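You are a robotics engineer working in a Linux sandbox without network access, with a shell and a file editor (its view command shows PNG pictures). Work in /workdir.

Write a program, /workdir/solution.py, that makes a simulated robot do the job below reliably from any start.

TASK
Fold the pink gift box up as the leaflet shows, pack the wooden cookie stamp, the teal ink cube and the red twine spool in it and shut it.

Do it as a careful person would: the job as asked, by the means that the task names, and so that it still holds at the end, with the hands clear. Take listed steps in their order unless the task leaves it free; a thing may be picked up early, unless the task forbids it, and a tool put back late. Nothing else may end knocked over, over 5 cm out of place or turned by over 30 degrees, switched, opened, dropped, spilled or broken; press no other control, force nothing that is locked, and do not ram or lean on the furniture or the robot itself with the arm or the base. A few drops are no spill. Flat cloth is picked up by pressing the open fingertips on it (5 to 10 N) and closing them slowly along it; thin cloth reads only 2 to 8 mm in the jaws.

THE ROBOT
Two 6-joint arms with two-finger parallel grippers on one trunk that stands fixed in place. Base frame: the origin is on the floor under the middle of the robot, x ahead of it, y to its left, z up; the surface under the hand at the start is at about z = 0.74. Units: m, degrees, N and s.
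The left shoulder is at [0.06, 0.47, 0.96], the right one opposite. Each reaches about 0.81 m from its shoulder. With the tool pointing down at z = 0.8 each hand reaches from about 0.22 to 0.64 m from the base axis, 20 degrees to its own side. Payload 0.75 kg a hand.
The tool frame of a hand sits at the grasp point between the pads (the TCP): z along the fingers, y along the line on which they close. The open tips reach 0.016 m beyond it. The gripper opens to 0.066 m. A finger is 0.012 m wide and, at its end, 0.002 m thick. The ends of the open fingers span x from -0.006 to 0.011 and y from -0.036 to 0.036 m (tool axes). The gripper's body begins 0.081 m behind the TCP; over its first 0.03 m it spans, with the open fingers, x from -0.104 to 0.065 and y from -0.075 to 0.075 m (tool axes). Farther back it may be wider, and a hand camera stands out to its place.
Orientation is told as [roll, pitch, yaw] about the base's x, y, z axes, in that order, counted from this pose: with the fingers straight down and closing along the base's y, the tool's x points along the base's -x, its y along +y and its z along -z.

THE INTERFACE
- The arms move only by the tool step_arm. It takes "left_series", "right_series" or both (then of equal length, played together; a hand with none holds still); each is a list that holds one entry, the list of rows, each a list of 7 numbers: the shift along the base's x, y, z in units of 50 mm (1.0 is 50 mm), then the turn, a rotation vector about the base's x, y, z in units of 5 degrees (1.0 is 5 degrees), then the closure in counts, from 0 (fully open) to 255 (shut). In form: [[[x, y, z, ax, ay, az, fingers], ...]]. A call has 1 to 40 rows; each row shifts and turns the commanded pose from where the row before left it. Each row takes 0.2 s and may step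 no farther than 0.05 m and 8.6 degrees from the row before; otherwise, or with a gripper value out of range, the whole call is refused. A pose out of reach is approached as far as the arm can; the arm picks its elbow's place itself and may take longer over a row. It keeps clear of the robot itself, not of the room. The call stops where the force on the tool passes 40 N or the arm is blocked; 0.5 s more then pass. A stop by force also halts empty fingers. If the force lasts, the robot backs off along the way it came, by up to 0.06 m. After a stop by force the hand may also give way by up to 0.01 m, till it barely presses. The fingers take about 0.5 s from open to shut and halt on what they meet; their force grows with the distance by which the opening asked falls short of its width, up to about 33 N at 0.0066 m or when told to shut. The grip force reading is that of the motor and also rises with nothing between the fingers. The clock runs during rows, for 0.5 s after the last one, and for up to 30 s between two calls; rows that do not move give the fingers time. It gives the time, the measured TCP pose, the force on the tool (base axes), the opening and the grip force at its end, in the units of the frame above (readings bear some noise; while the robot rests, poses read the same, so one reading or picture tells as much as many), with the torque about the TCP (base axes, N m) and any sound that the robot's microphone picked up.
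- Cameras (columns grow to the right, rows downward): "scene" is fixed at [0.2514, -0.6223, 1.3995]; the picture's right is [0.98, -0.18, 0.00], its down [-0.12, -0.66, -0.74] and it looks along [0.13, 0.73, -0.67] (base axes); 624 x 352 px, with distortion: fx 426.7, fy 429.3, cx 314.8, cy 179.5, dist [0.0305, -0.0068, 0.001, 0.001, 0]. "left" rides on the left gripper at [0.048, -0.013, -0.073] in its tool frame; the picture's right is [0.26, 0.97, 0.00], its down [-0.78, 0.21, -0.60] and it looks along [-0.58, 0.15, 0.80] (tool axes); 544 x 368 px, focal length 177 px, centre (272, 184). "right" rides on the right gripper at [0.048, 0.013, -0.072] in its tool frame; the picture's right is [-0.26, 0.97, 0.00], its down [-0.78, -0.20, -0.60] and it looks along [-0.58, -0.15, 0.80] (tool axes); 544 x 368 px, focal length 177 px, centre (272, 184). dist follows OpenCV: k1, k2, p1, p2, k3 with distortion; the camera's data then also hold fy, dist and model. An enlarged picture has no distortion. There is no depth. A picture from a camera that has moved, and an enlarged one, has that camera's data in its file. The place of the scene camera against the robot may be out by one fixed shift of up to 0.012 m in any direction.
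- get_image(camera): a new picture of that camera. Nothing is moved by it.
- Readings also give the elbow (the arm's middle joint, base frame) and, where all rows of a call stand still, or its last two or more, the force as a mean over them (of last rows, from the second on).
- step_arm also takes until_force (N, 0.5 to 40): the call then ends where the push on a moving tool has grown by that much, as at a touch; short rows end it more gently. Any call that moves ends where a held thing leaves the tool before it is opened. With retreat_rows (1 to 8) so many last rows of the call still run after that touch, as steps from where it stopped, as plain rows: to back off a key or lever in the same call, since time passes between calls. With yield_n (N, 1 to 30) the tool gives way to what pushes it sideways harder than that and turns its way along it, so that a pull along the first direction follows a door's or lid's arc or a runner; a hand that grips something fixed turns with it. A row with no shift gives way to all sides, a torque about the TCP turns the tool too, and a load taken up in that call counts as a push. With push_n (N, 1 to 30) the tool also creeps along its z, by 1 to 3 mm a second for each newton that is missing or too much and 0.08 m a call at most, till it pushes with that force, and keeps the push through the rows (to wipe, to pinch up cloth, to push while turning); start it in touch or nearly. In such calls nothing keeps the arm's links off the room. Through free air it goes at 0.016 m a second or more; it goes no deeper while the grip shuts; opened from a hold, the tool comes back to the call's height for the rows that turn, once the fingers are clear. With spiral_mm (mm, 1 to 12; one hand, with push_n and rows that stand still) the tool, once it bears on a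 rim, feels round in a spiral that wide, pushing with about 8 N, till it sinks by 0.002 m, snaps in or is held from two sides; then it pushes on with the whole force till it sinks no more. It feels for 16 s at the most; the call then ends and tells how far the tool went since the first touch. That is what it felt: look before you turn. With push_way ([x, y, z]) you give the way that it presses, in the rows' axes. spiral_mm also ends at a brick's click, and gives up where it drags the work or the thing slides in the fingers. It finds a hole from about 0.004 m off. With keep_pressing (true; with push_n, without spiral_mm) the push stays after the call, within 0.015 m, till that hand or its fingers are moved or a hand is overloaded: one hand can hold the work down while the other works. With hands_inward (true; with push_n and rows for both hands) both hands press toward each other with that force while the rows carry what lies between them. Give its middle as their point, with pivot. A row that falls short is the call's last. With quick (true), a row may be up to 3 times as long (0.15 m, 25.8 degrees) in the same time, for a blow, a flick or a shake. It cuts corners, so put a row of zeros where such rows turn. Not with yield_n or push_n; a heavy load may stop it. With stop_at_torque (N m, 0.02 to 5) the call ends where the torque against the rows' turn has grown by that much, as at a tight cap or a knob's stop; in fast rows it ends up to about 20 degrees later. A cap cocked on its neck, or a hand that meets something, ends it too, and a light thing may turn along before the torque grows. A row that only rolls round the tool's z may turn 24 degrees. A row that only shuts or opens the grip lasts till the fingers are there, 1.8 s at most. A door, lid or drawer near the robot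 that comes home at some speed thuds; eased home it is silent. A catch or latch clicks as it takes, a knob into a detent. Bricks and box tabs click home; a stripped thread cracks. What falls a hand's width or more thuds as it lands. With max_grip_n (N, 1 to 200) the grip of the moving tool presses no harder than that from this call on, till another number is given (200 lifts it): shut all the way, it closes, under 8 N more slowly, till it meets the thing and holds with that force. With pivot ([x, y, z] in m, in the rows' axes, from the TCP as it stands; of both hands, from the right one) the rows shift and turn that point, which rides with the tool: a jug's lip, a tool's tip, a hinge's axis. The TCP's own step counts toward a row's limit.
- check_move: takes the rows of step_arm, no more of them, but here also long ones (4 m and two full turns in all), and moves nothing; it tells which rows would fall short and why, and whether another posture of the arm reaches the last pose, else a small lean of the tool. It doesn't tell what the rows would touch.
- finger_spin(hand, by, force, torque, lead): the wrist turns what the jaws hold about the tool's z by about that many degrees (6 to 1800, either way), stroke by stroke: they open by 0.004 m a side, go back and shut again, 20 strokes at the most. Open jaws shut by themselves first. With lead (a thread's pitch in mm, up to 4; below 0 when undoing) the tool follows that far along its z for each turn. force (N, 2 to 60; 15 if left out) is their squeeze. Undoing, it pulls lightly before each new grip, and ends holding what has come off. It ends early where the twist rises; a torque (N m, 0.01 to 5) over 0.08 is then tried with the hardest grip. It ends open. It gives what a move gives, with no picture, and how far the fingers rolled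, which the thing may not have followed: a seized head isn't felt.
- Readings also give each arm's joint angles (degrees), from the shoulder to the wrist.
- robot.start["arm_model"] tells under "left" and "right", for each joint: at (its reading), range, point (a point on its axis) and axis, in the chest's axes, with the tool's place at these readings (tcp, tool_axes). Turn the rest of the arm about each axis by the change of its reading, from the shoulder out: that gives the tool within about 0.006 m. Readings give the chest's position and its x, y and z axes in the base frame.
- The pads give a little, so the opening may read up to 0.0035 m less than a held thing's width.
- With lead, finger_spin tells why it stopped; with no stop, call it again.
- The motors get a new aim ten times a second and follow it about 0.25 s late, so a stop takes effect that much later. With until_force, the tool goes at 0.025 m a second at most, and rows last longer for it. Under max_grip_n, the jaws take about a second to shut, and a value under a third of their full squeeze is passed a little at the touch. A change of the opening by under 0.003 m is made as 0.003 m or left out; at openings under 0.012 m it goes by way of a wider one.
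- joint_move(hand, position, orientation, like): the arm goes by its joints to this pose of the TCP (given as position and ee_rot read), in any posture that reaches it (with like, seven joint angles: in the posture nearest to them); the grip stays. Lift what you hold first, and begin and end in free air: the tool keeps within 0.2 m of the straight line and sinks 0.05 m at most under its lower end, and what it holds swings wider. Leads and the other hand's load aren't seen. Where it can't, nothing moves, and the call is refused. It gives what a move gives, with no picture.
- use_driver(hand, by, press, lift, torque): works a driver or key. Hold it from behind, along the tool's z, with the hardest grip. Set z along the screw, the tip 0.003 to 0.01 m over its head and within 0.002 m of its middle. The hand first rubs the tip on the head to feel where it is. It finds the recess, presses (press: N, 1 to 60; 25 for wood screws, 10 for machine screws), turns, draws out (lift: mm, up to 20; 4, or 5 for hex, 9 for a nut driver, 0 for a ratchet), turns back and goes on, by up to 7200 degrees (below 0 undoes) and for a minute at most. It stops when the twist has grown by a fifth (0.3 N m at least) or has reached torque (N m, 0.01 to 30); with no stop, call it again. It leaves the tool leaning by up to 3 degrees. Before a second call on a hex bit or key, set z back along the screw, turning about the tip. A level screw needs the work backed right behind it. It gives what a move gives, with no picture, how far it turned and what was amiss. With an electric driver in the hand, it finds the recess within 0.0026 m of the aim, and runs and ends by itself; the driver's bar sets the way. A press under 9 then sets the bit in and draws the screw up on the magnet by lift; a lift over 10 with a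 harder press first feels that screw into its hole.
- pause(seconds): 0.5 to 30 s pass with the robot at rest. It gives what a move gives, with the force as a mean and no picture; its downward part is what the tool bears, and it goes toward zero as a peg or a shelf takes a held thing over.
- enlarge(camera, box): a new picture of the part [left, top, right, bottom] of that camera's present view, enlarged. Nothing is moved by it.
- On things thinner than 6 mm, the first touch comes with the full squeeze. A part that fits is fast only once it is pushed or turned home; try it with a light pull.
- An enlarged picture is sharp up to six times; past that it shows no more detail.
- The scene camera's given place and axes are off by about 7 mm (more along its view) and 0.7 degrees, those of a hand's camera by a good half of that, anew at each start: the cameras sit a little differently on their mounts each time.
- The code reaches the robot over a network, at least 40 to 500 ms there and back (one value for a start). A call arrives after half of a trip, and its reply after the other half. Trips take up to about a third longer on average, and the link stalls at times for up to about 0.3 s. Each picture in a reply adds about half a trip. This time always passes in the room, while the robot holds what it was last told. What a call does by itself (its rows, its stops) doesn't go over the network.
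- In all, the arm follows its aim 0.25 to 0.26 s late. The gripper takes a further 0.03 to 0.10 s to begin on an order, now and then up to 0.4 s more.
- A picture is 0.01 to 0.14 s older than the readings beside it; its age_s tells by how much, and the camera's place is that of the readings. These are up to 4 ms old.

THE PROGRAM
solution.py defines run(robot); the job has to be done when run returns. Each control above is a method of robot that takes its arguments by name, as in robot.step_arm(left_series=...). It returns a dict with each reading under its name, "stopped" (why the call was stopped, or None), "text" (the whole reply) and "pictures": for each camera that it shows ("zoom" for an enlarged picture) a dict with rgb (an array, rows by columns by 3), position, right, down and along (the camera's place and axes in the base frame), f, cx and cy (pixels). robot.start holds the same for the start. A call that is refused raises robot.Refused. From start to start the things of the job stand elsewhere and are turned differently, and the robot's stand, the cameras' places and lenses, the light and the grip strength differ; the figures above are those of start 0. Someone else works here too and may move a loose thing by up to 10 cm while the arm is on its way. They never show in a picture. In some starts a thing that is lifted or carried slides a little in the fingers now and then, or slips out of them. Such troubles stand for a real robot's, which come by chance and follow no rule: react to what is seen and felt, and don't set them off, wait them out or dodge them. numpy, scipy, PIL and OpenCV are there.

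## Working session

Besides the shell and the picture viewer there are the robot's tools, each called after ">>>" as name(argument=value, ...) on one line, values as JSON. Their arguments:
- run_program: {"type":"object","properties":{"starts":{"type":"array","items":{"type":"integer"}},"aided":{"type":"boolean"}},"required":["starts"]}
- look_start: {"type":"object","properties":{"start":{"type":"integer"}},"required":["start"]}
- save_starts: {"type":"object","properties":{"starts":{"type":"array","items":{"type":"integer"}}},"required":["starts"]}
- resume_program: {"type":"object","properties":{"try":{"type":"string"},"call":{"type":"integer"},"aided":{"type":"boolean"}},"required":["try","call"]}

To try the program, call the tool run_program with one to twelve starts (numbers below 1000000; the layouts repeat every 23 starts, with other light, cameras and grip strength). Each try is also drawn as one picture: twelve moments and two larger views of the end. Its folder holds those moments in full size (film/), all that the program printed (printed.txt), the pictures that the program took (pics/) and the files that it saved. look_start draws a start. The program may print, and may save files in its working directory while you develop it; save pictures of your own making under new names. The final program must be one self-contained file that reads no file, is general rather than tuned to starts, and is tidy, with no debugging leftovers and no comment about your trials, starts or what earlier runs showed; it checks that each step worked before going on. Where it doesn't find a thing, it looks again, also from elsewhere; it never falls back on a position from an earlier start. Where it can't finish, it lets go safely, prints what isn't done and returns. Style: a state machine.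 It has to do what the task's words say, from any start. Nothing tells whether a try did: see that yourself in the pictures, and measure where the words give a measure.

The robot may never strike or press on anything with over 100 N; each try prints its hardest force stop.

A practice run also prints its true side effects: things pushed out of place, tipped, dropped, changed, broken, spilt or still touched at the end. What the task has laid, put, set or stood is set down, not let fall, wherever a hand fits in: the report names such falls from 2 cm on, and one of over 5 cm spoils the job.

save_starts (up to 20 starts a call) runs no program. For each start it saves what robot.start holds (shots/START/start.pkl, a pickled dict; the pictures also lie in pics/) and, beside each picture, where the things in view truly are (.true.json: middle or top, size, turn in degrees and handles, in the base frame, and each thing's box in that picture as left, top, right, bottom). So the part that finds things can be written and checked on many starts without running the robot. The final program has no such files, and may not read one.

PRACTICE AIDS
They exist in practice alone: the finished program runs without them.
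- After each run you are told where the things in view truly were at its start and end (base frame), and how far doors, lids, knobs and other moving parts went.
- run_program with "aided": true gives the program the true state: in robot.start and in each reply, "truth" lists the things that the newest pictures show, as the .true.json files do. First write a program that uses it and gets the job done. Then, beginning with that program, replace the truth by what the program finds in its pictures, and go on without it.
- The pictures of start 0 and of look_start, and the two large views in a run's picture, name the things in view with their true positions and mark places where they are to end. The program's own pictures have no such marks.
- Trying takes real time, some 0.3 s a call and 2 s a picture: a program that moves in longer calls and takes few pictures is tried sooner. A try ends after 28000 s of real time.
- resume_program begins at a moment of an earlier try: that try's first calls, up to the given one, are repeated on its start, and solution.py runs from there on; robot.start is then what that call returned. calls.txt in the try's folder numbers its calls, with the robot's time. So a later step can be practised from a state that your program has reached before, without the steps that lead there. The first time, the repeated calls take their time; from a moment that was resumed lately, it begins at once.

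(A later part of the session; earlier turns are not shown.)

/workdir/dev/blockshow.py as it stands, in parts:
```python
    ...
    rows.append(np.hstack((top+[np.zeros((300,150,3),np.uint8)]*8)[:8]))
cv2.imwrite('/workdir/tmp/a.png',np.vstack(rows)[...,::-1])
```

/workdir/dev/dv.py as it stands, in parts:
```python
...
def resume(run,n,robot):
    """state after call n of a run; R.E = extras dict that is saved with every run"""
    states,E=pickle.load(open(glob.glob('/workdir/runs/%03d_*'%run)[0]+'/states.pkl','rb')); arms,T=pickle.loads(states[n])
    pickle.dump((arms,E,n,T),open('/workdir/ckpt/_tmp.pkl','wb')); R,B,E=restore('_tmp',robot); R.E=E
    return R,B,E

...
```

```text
truly, at the start (base frame, m): pink gift box middle [0.334, 0.184, 0.741], turned -103.0 degrees; wooden cookie stamp middle [0.543, -0.127, 0.753], turned 92.0 degrees; pink gift box inside top [0.338, 0.183, 0.743], turned -103.0 degrees; teal ink cube middle [0.468, -0.129, 0.753], turned 92.0 degrees; red twine spool middle [0.393, -0.131, 0.753], turned 92.0 degrees; pink gift box back wall middle [0.423, 0.164, 0.741], turned to -0.0 degrees (shut 90.0, open 0.0); pink gift box left back ear middle [0.447, 0.278, 0.741], turned to 0.0 degrees (shut 90.0, open 0.0); pink gift box right back ear middle [0.396, 0.051, 0.741], turned to 0.0 degrees (shut 90.0, open 0.0); pink gift box left outer wall middle [0.362, 0.306, 0.741], turned to -0.0 degrees (shut 90.0, open 0.0); pink gift box lid middle [0.509, 0.145, 0.741], turned to -0.0 degrees (shut 90.0, open 0.0); pink gift box front wall middle [0.246, 0.204, 0.741], turned to 0.0 degrees (shut 90.0, open 0.0); pink gift box right outer wall middle [0.307, 0.062, 0.741], turned to -0.0 degrees (shut 90.0, open 0.0); pink gift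 box left wall top middle [0.369, 0.34, 0.741], turned to 0.0 degrees (shut 90.0, open 0.0); pink gift box right wall top middle [0.299, 0.028, 0.741], turned to 0.0 degrees (shut 90.0, open 0.0); pink gift box left lid wing middle [0.533, 0.247, 0.741], turned to 0.0 degrees (shut 90.0, open 0.0); pink gift box right lid wing middle [0.487, 0.042, 0.741], turned to 0.0 degrees (shut 90.0, open 0.0)
truly, at the end (base frame, m): pink gift box right wall top middle [0.385, 0.311, 0.805], turned to 80.6 degrees (shut 90.0, open 0.0); pink gift box right lid wing middle [0.382, 0.298, 0.779], turned to 103.2 degrees (shut 90.0, open 0.0); pink gift box right outer wall middle [0.386, 0.314, 0.773], turned to 89.6 degrees (shut 90.0, open 0.0); pink gift box right inner wall middle [0.384, 0.307, 0.775], turned to 98.6 degrees (shut 90.0, open 0.0); pink gift box lid middle [0.371, 0.222, 0.802], turned to 91.5 degrees (shut 90.0, open 0.0); pink gift box back wall middle [0.314, 0.23, 0.773], turned to 90.8 degrees (shut 90.0, open 0.0); pink gift box front wall middle [0.43, 0.213, 0.773], turned to 89.3 degrees (shut 90.0, open 0.0); pink gift box left wall top middle [0.358, 0.132, 0.805], turned to 80.9 degrees (shut 90.0, open 0.0); pink gift box left inner wall middle [0.359, 0.136, 0.775], turned to 98.4 degrees (shut 90.0, open 0.0); narrow kit tray middle [0.467, -0.13, 0.745], turned 92.0 degrees; pink gift box left outer wall middle [0.358, 0.129, 0.773], turned to 89.6 degrees (shut 90.0, open 0.0)
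truly, parts that move: pink gift box back wall turns from 90 (shut) to 0 (open) degrees: -0 at the start, -0 to 91.2 on the way, 90.8 at the end; pink gift box left back ear turns from 90 (shut) to 0 (open) degrees: 0 at the start, -1.6 to 157.8 on the way, 89.5 at the end; pink gift box right back ear turns from 90 (shut) to 0 (open) degrees: 0 at the start, -1.7 to 157.2 on the way, 89.5 at the end; pink gift box left outer wall turns from 90 (shut) to 0 (open) degrees: -0 at the start, -0.3 to 90.4 on the way, 89.6 at the end; pink gift box lid turns from 90 (shut) to 0 (open) degrees: -0 at the start, -0.6 to 91.5 on the way, 91.5 at the end; pink gift box front wall turns from 90 (shut) to 0 (open) degrees: 0 at the start, 0 to 152.7 on the way, 89.3 at the end; pink gift box right outer wall turns from 90 (shut) to 0 (open) degrees: -0 at the start, -0 to 90.5 on the way, 89.6 at the end; pink gift box left wall top turns from 90 (shut) to 0 (open) degrees: 0 at the start, 0 to 99.5 on the way, 80.9 at the end
The box is packed and shut.

start 108: the program ran to its end; ended at 1551 s after 750 calls; force stops 0; side effects: none; picture: runs/097_start108/film.png
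truly, at the start (base frame, m): pink gift box middle [0.382, 0.183, 0.741], turned -91.0 degrees; wooden cookie stamp middle [0.462, -0.18, 0.753], turned 105.0 degrees; pink gift box inside top [0.386, 0.183, 0.743], turned -91.0 degrees; teal ink cube middle [0.389, -0.199, 0.753], turned 105.0 degrees; red twine spool middle [0.317, -0.219, 0.753], turned 105.0 degrees; narrow kit tray middle [0.389, -0.199, 0.745], turned 105.0 degrees; pink gift box front wall middle [0.292, 0.184, 0.741], turned to 0.0 degrees (shut 90.0, open 0.0); pink gift box right inner wall middle [0.38, -0.011, 0.741], turned to 0.0 degrees (shut 90.0, open 0.0); pink gift box right front ear middle [0.292, 0.068, 0.741], turned to -0.0 degrees (shut 90.0, open 0.0); pink gift box right wall top middle [0.38, 0.023, 0.741], turned to 0.0 degrees (shut 90.0, open 0.0); pink gift box right outer wall middle [0.381, 0.058, 0.741], turned to -0.0 degrees (shut 90.0, open 0.0); pink gift box left front ear middle [0.294, 0.3, 0.741], turned to -0.0 degrees (shut 90.0, open 0.0); pink gift box back wall middle [0.473, 0.182, 0.741], turned to -0.0 degrees (shut 90.0, open 0.0); pink gift box right back ear middle [0.47, 0.066, 0.741], turned to 0.0 degrees (shut 90.0, open 0.0); pink gift box left outer wall middle [0.383, 0.308, 0.741], turned to -0.0 degrees (shut 90.0, open 0.0); pink gift box left wall top middle [0.384, 0.343, 0.741], turned to 0.0 degrees (shut 90.0, open 0.0)
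truly, at the end (base frame, m): pink gift box right wall top middle [0.38, 0.308, 0.805], turned to 84.3 degrees (shut 90.0, open 0.0); pink gift box right outer wall middle [0.381, 0.311, 0.773], turned to 89.6 degrees (shut 90.0, open 0.0); pink gift box right lid wing middle [0.378, 0.294, 0.779], turned to 103.3 degrees (shut 90.0, open 0.0); pink gift box right inner wall middle [0.38, 0.304, 0.774], turned to 95.0 degrees (shut 90.0, open 0.0); pink gift box lid middle [0.368, 0.218, 0.802], turned to 91.4 degrees (shut 90.0, open 0.0); narrow kit tray middle [0.389, -0.2, 0.745], turned 105.0 degrees; pink gift box back wall middle [0.31, 0.226, 0.773], turned to 90.9 degrees (shut 90.0, open 0.0); pink gift box front wall middle [0.427, 0.21, 0.773], turned to 89.4 degrees (shut 90.0, open 0.0); pink gift box left wall top middle [0.357, 0.129, 0.804], turned to 92.6 degrees (shut 90.0, open 0.0); pink gift box left inner wall middle [0.357, 0.132, 0.773], turned to 86.7 degrees (shut 90.0, open 0.0); pink gift box left outer wall middle [0.356, 0.125, 0.773], turned to 89.6 degrees (shut 90.0, open 0.0)
truly, parts that move: pink gift box front wall turns from 90 (shut) to 0 (open) degrees: 0 at the start, 0 to 153.8 on the way, 89.4 at the end; pink gift box right inner wall turns from 90 (shut) to 0 (open) degrees: 0 at the start, 0 to 113 on the way, 95 at the end; pink gift box right front ear turns from 90 (shut) to 0 (open) degrees: -0 at the start, -49.5 to 145.2 on the way, 89.5 at the end; pink gift box right wall top turns from 90 (shut) to 0 (open) degrees: 0 at the start, -0.2 to 99.7 on the way, 84.3 at the end; pink gift box right outer wall turns from 90 (shut) to 0 (open) degrees: -0 at the start, -1.7 to 90.5 on the way, 89.6 at the end; pink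 gift box left front ear turns from 90 (shut) to 0 (open) degrees: -0 at the start, -49.5 to 139.3 on the way, 89.5 at the end; pink gift box back wall turns from 90 (shut) to 0 (open) degrees: -0 at the start, -0.1 to 91.2 on the way, 90.9 at the end; pink gift box right back ear turns from 90 (shut) to 0 (open) degrees: 0 at the start, -0.3 to 153.8 on the way, 89.5 at the end
The box is packed and shut.

start 109: the program ran to its end; ended at 1613 s after 715 calls; force stops 0; side effects: none; picture: runs/097_start109/film.png
truly, at the start (base frame, m): pink gift box middle [0.363, 0.222, 0.741], turned -112.0 degrees; wooden cookie stamp middle [0.566, -0.043, 0.753], turned -151.0 degrees; pink gift box inside top [0.366, 0.221, 0.743], turned -112.0 degrees; teal ink cube middle [0.602, -0.109, 0.753], turned -151.0 degrees; red twine spool middle [0.638, -0.175, 0.753], turned -151.0 degrees; pink gift box back wall middle [0.447, 0.189, 0.741], turned to -0.0 degrees (shut 90.0, open 0.0); pink gift box left outer wall middle [0.409, 0.338, 0.741], turned to -0.0 degrees (shut 90.0, open 0.0); pink gift box left back ear middle [0.488, 0.297, 0.741], turned to 0.0 degrees (shut 90.0, open 0.0); pink gift box left wall top middle [0.422, 0.371, 0.741], turned to 0.0 degrees (shut 90.0, open 0.0); pink gift box front wall middle [0.279, 0.256, 0.741], turned to 0.0 degrees (shut 90.0, open 0.0); pink gift box left front ear middle [0.323, 0.363, 0.741], turned to -0.0 degrees (shut 90.0, open 0.0); pink gift box left inner wall middle [0.434, 0.403, 0.741], turned to 0.0 degrees (shut 90.0, open 0.0); pink gift box lid middle [0.529, 0.156, 0.741], turned to -0.0 degrees (shut 90.0, open 0.0); pink gift box right outer wall middle [0.316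, 0.106, 0.741], turned to -0.0 degrees (shut 90.0, open 0.0); pink gift box left lid wing middle [0.569, 0.254, 0.741], turned to 0.0 degrees (shut 90.0, open 0.0); pink gift box right back ear middle [0.403, 0.081, 0.741], turned to 0.0 degrees (shut 90.0, open 0.0)
truly, at the end (base frame, m): pink gift box middle [0.359, 0.223, 0.741], turned 84.0 degrees; pink gift box right wall top middle [0.369, 0.313, 0.805], turned to 85.9 degrees (shut 90.0, open 0.0); pink gift box right outer wall middle [0.37, 0.316, 0.773], turned to 89.6 degrees (shut 90.0, open 0.0); pink gift box right inner wall middle [0.369, 0.309, 0.774], turned to 93.4 degrees (shut 90.0, open 0.0); pink gift box lid middle [0.359, 0.223, 0.802], turned to 91.5 degrees (shut 90.0, open 0.0); pink gift box back wall middle [0.301, 0.229, 0.773], turned to 90.8 degrees (shut 90.0, open 0.0); pink gift box front wall middle [0.418, 0.216, 0.773], turned to 89.3 degrees (shut 90.0, open 0.0); pink gift box left wall top middle [0.35, 0.133, 0.804], turned to 92.7 degrees (shut 90.0, open 0.0); pink gift box left inner wall middle [0.35, 0.137, 0.773], turned to 86.7 degrees (shut 90.0, open 0.0); pink gift box left outer wall middle [0.349, 0.13, 0.773], turned to 89.6 degrees (shut 90.0, open 0.0); narrow kit tray middle [0.601, -0.109, 0.745], turned -151.0 degrees
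truly, parts that move: pink gift box back wall turns from 90 (shut) to 0 (open) degrees: -0 at the start, -0.1 to 91.2 on the way, 90.8 at the end; pink gift box left outer wall turns from 90 (shut) to 0 (open) degrees: -0 at the start, -2.1 to 90.5 on the way, 89.6 at the end; pink gift box left back ear turns from 90 (shut) to 0 (open) degrees: 0 at the start, -1.2 to 160.6 on the way, 89.5 at the end; pink gift box left wall top turns from 90 (shut) to 0 (open) degrees: 0 at the start, 0 to 99.1 on the way, 92.7 at the end; pink gift box front wall turns from 90 (shut) to 0 (open) degrees: 0 at the start, 0 to 157.9 on the way, 89.3 at the end; pink gift box left front ear turns from 90 (shut) to 0 (open) degrees: -0 at the start, -63.2 to 143 on the way, 89.5 at the end; pink gift box left inner wall turns from 90 (shut) to 0 (open) degrees: 0 at the start, 0 to 108.1 on the way, 86.7 at the end; pink gift box lid turns from 90 (shut) to 0 (open) degrees: -0 at the start, -1.4 to 91.5 on the way, 91.5 at the end
The box is packed and shut.

start 110: the program ran to its end; ended at 1508 s after 762 calls; force stops 0; side effects: none; picture: runs/097_start110/film.png
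truly, at the start (base frame, m): pink gift box middle [0.351, 0.095, 0.741], turned -51.0 degrees; wooden cookie stamp middle [0.299, -0.249, 0.753], turned -143.0 degrees; pink gift box inside top [0.355, 0.098, 0.743], turned -51.0 degrees; teal ink cube middle [0.343, -0.31, 0.753], turned -143.0 degrees; red twine spool middle [0.388, -0.37, 0.753], turned -143.0 degrees; pink gift box front wall middle [0.281, 0.039, 0.741], turned to 0.0 degrees (shut 90.0, open 0.0); pink gift box right outer wall middle [0.429, -0.002, 0.741], turned to -0.0 degrees (shut 90.0, open 0.0); narrow kit tray middle [0.343, -0.31, 0.745], turned -143.0 degrees; pink gift box right front ear middle [0.354, -0.051, 0.741], turned to -0.0 degrees (shut 90.0, open 0.0); pink gift box back wall middle [0.422, 0.152, 0.741], turned to -0.0 degrees (shut 90.0, open 0.0); pink gift box right wall top middle [0.451, -0.03, 0.741], turned to 0.0 degrees (shut 90.0, open 0.0); pink gift box left outer wall middle [0.273, 0.193, 0.741], turned to -0.0 degrees (shut 90.0, open 0.0); pink gift box right back ear middle [0.494, 0.06, 0.741], turned to 0.0 degrees (shut 90.0, open 0.0); pink gift box left front ear middle [0.209, 0.131, 0.741], turned to -0.0 degrees (shut 90.0, open 0.0); pink gift box right inner wall middle [0.473, -0.056, 0.741], turned to 0.0 degrees (shut 90.0, open 0.0); pink gift box left back ear middle [0.349, 0.242, 0.741], turned to 0.0 degrees (shut 90.0, open 0.0)
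truly, at the end (base frame, m): pink gift box right wall top middle [0.385, 0.318, 0.805], turned to 83.0 degrees (shut 90.0, open 0.0); pink gift box right lid wing middle [0.382, 0.305, 0.779], turned to 103.3 degrees (shut 90.0, open 0.0); pink gift box right outer wall middle [0.385, 0.322, 0.773], turned to 89.6 degrees (shut 90.0, open 0.0); pink gift box right inner wall middle [0.384, 0.315, 0.774], turned to 96.7 degrees (shut 90.0, open 0.0); narrow kit tray middle [0.343, -0.31, 0.745], turned -143.0 degrees; pink gift box lid middle [0.374, 0.229, 0.802], turned to 91.5 degrees (shut 90.0, open 0.0); pink gift box back wall middle [0.316, 0.235, 0.773], turned to 90.8 degrees (shut 90.0, open 0.0); pink gift box front wall middle [0.433, 0.222, 0.773], turned to 89.3 degrees (shut 90.0, open 0.0); pink gift box left wall top middle [0.364, 0.139, 0.804], turned to 92.6 degrees (shut 90.0, open 0.0); pink gift box left inner wall middle [0.364, 0.143, 0.773], turned to 86.7 degrees (shut 90.0, open 0.0); pink gift box left outer wall middle [0.363, 0.136, 0.773], turned to 89.6 degrees (shut 90.0, open 0.0)
truly, parts that move: pink gift box front wall turns from 90 (shut) to 0 (open) degrees: 0 at the start, 0 to 154.9 on the way, 89.3 at the end; pink gift box right outer wall turns from 90 (shut) to 0 (open) degrees: -0 at the start, -0 to 90.4 on the way, 89.6 at the end; pink gift box right front ear turns from 90 (shut) to 0 (open) degrees: -0 at the start, -53.5 to 145.5 on the way, 89.5 at the end; pink gift box back wall turns from 90 (shut) to 0 (open) degrees: -0 at the start, -0 to 91.2 on the way, 90.8 at the end; pink gift box right wall top turns from 90 (shut) to 0 (open) degrees: 0 at the start, -0.3 to 99.7 on the way, 83 at the end; pink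 gift box left outer wall turns from 90 (shut) to 0 (open) degrees: -0 at the start, -2.3 to 90.6 on the way, 89.6 at the end; pink gift box right back ear turns from 90 (shut) to 0 (open) degrees: 0 at the start, -3.3 to 151.3 on the way, 89.5 at the end; pink gift box left front ear turns from 90 (shut) to 0 (open) degrees: -0 at the start, -53.5 to 136.9 on the way, 89.5 at the end
The box is packed and shut.

start 111: the program ran to its end; ended at 1596 s after 710 calls; force stops 0; side effects: none; picture: runs/097_start111/film.png
truly, at the start (base frame, m): pink gift box middle [0.345, 0.252, 0.741], turned -66.0 degrees; wooden cookie stamp middle [0.499, -0.162, 0.753], turned 89.0 degrees; pink gift box inside top [0.348, 0.253, 0.743], turned -66.0 degrees; teal ink cube middle [0.424, -0.161, 0.753], turned 89.0 degrees; red twine spool middle [0.349, -0.16, 0.753], turned 89.0 degrees; narrow kit tray middle [0.424, -0.161, 0.745], turned 89.0 degrees; pink gift box front wall middle [0.262, 0.215, 0.741], turned to 0.0 degrees (shut 90.0, open 0.0); pink gift box right front ear middle [0.31, 0.109, 0.741], turned to -0.0 degrees (shut 90.0, open 0.0); pink gift box right inner wall middle [0.424, 0.074, 0.741], turned to 0.0 degrees (shut 90.0, open 0.0); pink gift box right outer wall middle [0.395, 0.138, 0.741], turned to -0.0 degrees (shut 90.0, open 0.0); pink gift box right wall top middle [0.41, 0.106, 0.741], turned to 0.0 degrees (shut 90.0, open 0.0); pink gift box back wall middle [0.427, 0.289, 0.741], turned to -0.0 degrees (shut 90.0, open 0.0); pink gift box right back ear middle [0.473, 0.182, 0.741], turned to 0.0 degrees (shut 90.0, open 0.0); pink gift box left front ear middle [0.216, 0.322, 0.741], turned to -0.0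 degrees (shut 90.0, open 0.0); pink gift box left outer wall middle [0.294, 0.366, 0.741], turned to -0.0 degrees (shut 90.0, open 0.0); pink gift box left wall top middle [0.279, 0.398, 0.741], turned to 0.0 degrees (shut 90.0, open 0.0)
truly, at the end (base frame, m): pink gift box right wall top middle [0.371, 0.313, 0.805], turned to 81.2 degrees (shut 90.0, open 0.0); pink gift box right outer wall middle [0.371, 0.317, 0.773], turned to 89.6 degrees (shut 90.0, open 0.0); pink gift box right lid wing middle [0.369, 0.3, 0.779], turned to 103.3 degrees (shut 90.0, open 0.0); pink gift box right inner wall middle [0.371, 0.31, 0.775], turned to 98.1 degrees (shut 90.0, open 0.0); pink gift box lid middle [0.36, 0.224, 0.802], turned to 91.5 degrees (shut 90.0, open 0.0); pink gift box back wall middle [0.303, 0.23, 0.773], turned to 90.8 degrees (shut 90.0, open 0.0); pink gift box front wall middle [0.42, 0.217, 0.773], turned to 89.3 degrees (shut 90.0, open 0.0); narrow kit tray middle [0.424, -0.161, 0.745], turned 89.0 degrees; pink gift box left wall top middle [0.351, 0.134, 0.805], turned to 81.1 degrees (shut 90.0, open 0.0); pink gift box left inner wall middle [0.351, 0.138, 0.775], turned to 98.2 degrees (shut 90.0, open 0.0); pink gift box left outer wall middle [0.351, 0.131, 0.773], turned to 89.6 degrees (shut 90.0, open 0.0)
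truly, parts that move: pink gift box front wall turns from 90 (shut) to 0 (open) degrees: 0 at the start, 0 to 156.2 on the way, 89.3 at the end; pink gift box right front ear turns from 90 (shut) to 0 (open) degrees: -0 at the start, -57.8 to 140.8 on the way, 89.5 at the end; pink gift box right inner wall turns from 90 (shut) to 0 (open) degrees: 0 at the start, 0 to 105.6 on the way, 98.1 at the end; pink gift box right outer wall turns from 90 (shut) to 0 (open) degrees: -0 at the start, -1.4 to 90.4 on the way, 89.6 at the end; pink gift box right wall top turns from 90 (shut) to 0 (open) degrees: 0 at the start, -0.3 to 99.7 on the way, 81.2 at the end; pink gift box back wall turns from 90 (shut) to 0 (open) degrees: -0 at the start, -0 to 91.2 on the way, 90.8 at the end; pink gift box right back ear turns from 90 (shut) to 0 (open) degrees: 0 at the start, -0.5 to 156.2 on the way, 89.5 at the end; pink gift box left front ear turns from 90 (shut) to 0 (open) degrees: -0 at the start, -57.8 to 141.2 on the way, 89.5 at the end
The box is packed and shut.

start 112: the program ran to its end; ended at 1477 s after 762 calls; force stops 0; side effects: none; picture: runs/097_start112/film.png
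truly, at the start (base frame, m): pink gift box middle [0.327, 0.113, 0.741], turned -77.0 degrees; wooden cookie stamp middle [0.549, -0.312, 0.753], turned 17.0 degrees; pink gift box inside top [0.331, 0.114, 0.743], turned -77.0 degrees; teal ink cube middle [0.527, -0.24, 0.753], turned 17.0 degrees; red twine spool middle [0.505, -0.169, 0.753], turned 17.0 degrees; pink gift box front wall middle [0.24, 0.092, 0.741], turned to 0.0 degrees (shut 90.0, open 0.0); pink gift box right inner wall middle [0.372, -0.076, 0.741], turned to 0.0 degrees (shut 90.0, open 0.0); pink gift box right front ear middle [0.268, -0.021, 0.741], turned to -0.0 degrees (shut 90.0, open 0.0); pink gift box right outer wall middle [0.356, -0.008, 0.741], turned to -0.0 degrees (shut 90.0, open 0.0); pink gift box right wall top middle [0.364, -0.042, 0.741], turned to 0.0 degrees (shut 90.0, open 0.0); narrow kit tray middle [0.527, -0.24, 0.745], turned 17.0 degrees; pink gift box left front ear middle [0.214, 0.205, 0.741], turned to -0.0 degrees (shut 90.0, open 0.0); pink gift box back wall middle [0.416, 0.134, 0.741], turned to -0.0 degrees (shut 90.0, open 0.0); pink gift box left outer wall middle [0.298, 0.235, 0.741], turned to -0.0 degrees (shut 90.0, open 0.0); pink gift box right back ear middle [0.441, 0.021, 0.741], turned to 0.0 degrees (shut 90.0, open 0.0); pink gift box left wall top middle [0.29, 0.269, 0.741], turned to 0.0 degrees (shut 90.0, open 0.0)
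truly, at the end (base frame, m): pink gift box right wall top middle [0.385, 0.308, 0.805], turned to 82.7 degrees (shut 90.0, open 0.0); pink gift box right lid wing middle [0.382, 0.295, 0.779], turned to 103.3 degrees (shut 90.0, open 0.0); pink gift box right outer wall middle [0.386, 0.311, 0.773], turned to 89.6 degrees (shut 90.0, open 0.0); pink gift box right inner wall middle [0.384, 0.304, 0.774], turned to 96.6 degrees (shut 90.0, open 0.0); pink gift box lid middle [0.368, 0.219, 0.802], turned to 91.5 degrees (shut 90.0, open 0.0); pink gift box back wall middle [0.311, 0.23, 0.773], turned to 90.8 degrees (shut 90.0, open 0.0); pink gift box front wall middle [0.427, 0.208, 0.773], turned to 89.4 degrees (shut 90.0, open 0.0); pink gift box left wall top middle [0.352, 0.131, 0.805], turned to 81.6 degrees (shut 90.0, open 0.0); narrow kit tray middle [0.527, -0.241, 0.745], turned 17.0 degrees; pink gift box left inner wall middle [0.352, 0.134, 0.775], turned to 97.7 degrees (shut 90.0, open 0.0); pink gift box left outer wall middle [0.351, 0.127, 0.773], turned to 89.6 degrees (shut 90.0, open 0.0)
truly, parts that move: pink gift box front wall turns from 90 (shut) to 0 (open) degrees: 0 at the start, 0 to 153.5 on the way, 89.4 at the end; pink gift box right inner wall turns from 90 (shut) to 0 (open) degrees: 0 at the start, 0 to 113.2 on the way, 96.6 at the end; pink gift box right front ear turns from 90 (shut) to 0 (open) degrees: -0 at the start, -48.5 to 151.6 on the way, 89.5 at the end; pink gift box right outer wall turns from 90 (shut) to 0 (open) degrees: -0 at the start, -0 to 90.5 on the way, 89.6 at the end; pink gift box right wall top turns from 90 (shut) to 0 (open) degrees: 0 at the start, -0.3 to 99.7 on the way, 82.7 at the end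; pink gift box left front ear turns from 90 (shut) to 0 (open) degrees: -0 at the start, -48.5 to 142.7 on the way, 89.5 at the end; pink gift box back wall turns from 90 (shut) to 0 (open) degrees: -0 at the start, -0 to 91.2 on the way, 90.8 at the end; pink gift box left outer wall turns from 90 (shut) to 0 (open) degrees: -0 at the start, -0.8 to 90.4 on the way, 89.6 at the end
The box is packed and shut.
```

```bash
cd /workdir
ls runs/097_start101 runs/097_start101/film; ls runs/097_start101/pics | tail -30; tail -5 runs/097_start101/calls.txt; for d in runs/097_*; do echo $d $(cat $d/printed.txt | tr '\n' '|'); done
```

```text
runs/097_start101:
calls.txt
film
film.png
pics
printed.txt
solution.py

runs/097_start101/film:
00_0s.png
01_45s.png
02_90s.png
03_160s.png
04_261s.png
05_363s.png
06_574s.png
07_758s.png
08_934s.png
09_1155s.png
10_1351s.png
11_1595s.png
632_left.json
632_left.png
635_left.json
635_left.png
652_left.json
652_left.png
657_right.json
657_right.png
660_right.json
660_right.png
680_left.json
680_left.png
683_left.json
683_left.png
696_left.json
696_left.png
699_left.json
699_left.png
705_right.json
705_right.png
714_left.json
714_left.png
736_left.json
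736_left.png
751_right.json
751_right.png
768_left.json
768_left.png
801_left.json
801_left.png
737 1586.5 s joint_move
738 1587.5 s step_arm
739 1588.8 s pause
740 1589.1 s get_image
741 1595.0 s step_arm
runs/097_start101 The box is packed and shut.|
runs/097_start102 The box is packed and shut.|
runs/097_start103 The box is packed and shut.|
runs/097_start104 The box is packed and shut.|
runs/097_start105 The box is packed and shut.|
runs/097_start106 The box is packed and shut.|
runs/097_start107 The box is packed and shut.|
runs/097_start108 The box is packed and shut.|
runs/097_start109 The box is packed and shut.|
runs/097_start110 The box is packed and shut.|
runs/097_start111 The box is packed and shut.|
runs/097_start112 The box is packed and shut.|
```

View /workdir/runs/097_start109/film.png

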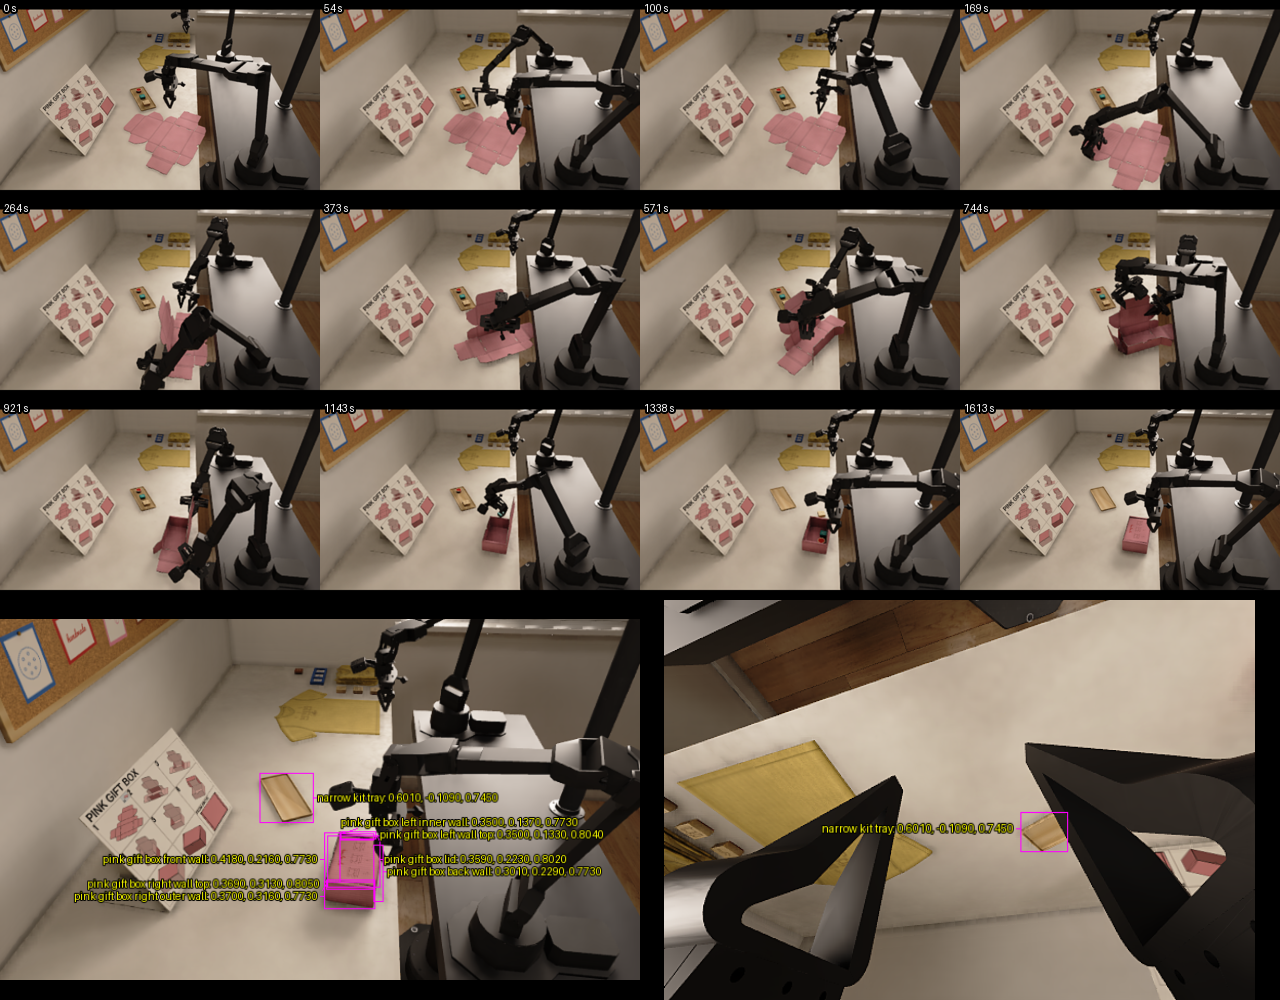

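```bash
cd /workdir && cat > dev/packed.py <<'E'
"""packed.py RUN: for each try, the last hand picture that shows the inside of the box, and the final view"""
import sys,glob,json,cv2,numpy as np
ims=[]
for d in sorted(glob.glob('/workdir/runs/%03d_*'%int(sys.argv[1]))):
    fs=sorted(glob.glob(d+'/pics/*_left.png'),key=lambda f:int(f.split('/')[-1].split('_')[0]))
    best=None
    for f in fs[-14:]:
        im=cv2.imread(f); h=cv2.cvtColor(im,cv2.COLOR_BGR2HSV).astype(int)
        teal=(abs(h[...,0]-90)<14)&(h[...,1]>90)&(h[...,2]>25)
        teal=cv2.erode(teal.astype(np.uint8),np.ones((3,3)))
        n,lab,st,c=cv2.connectedComponentsWithStats(teal)
        if n>1:
            k=1+st[1:,4].argmax()
            if st[k,4]>60 and abs(c[k][0]-272)<120 and abs(c[k][1]-184)<130: best=(f,c[k])
    f,c=best; im=cv2.copyMakeBorder(cv2.imread(f),90,90,90,90,0); x,y=(c+90).astype(int)
    a=cv2.resize(im[y-70:y+70,x-80:x+80],None,fx=1.5,fy=1.5,interpolation=cv2.INTER_CUBIC)
    a=np.clip(255*(a/255.)**.7,0,255).astype(np.uint8)
    e=cv2.imread(fs[-1]); e=cv2.resize(e[60:300,135:409],(240,210))
    cv2.putText(a,d.split('start')[1]+' #'+f.split('/')[-1][:3],(3,14),0,.5,(0,255,255),1); ims.append(np.hstack([a,e]))
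while len(ims)%3: ims.append(0*ims[0])
cv2.imwrite('/workdir/tmp/a.png',np.vstack([np.hstack(ims[k:k+3]) for k in range(0,len(ims),3)]))
E
python3 dev/packed.py 97
```

```text
(no output)
```

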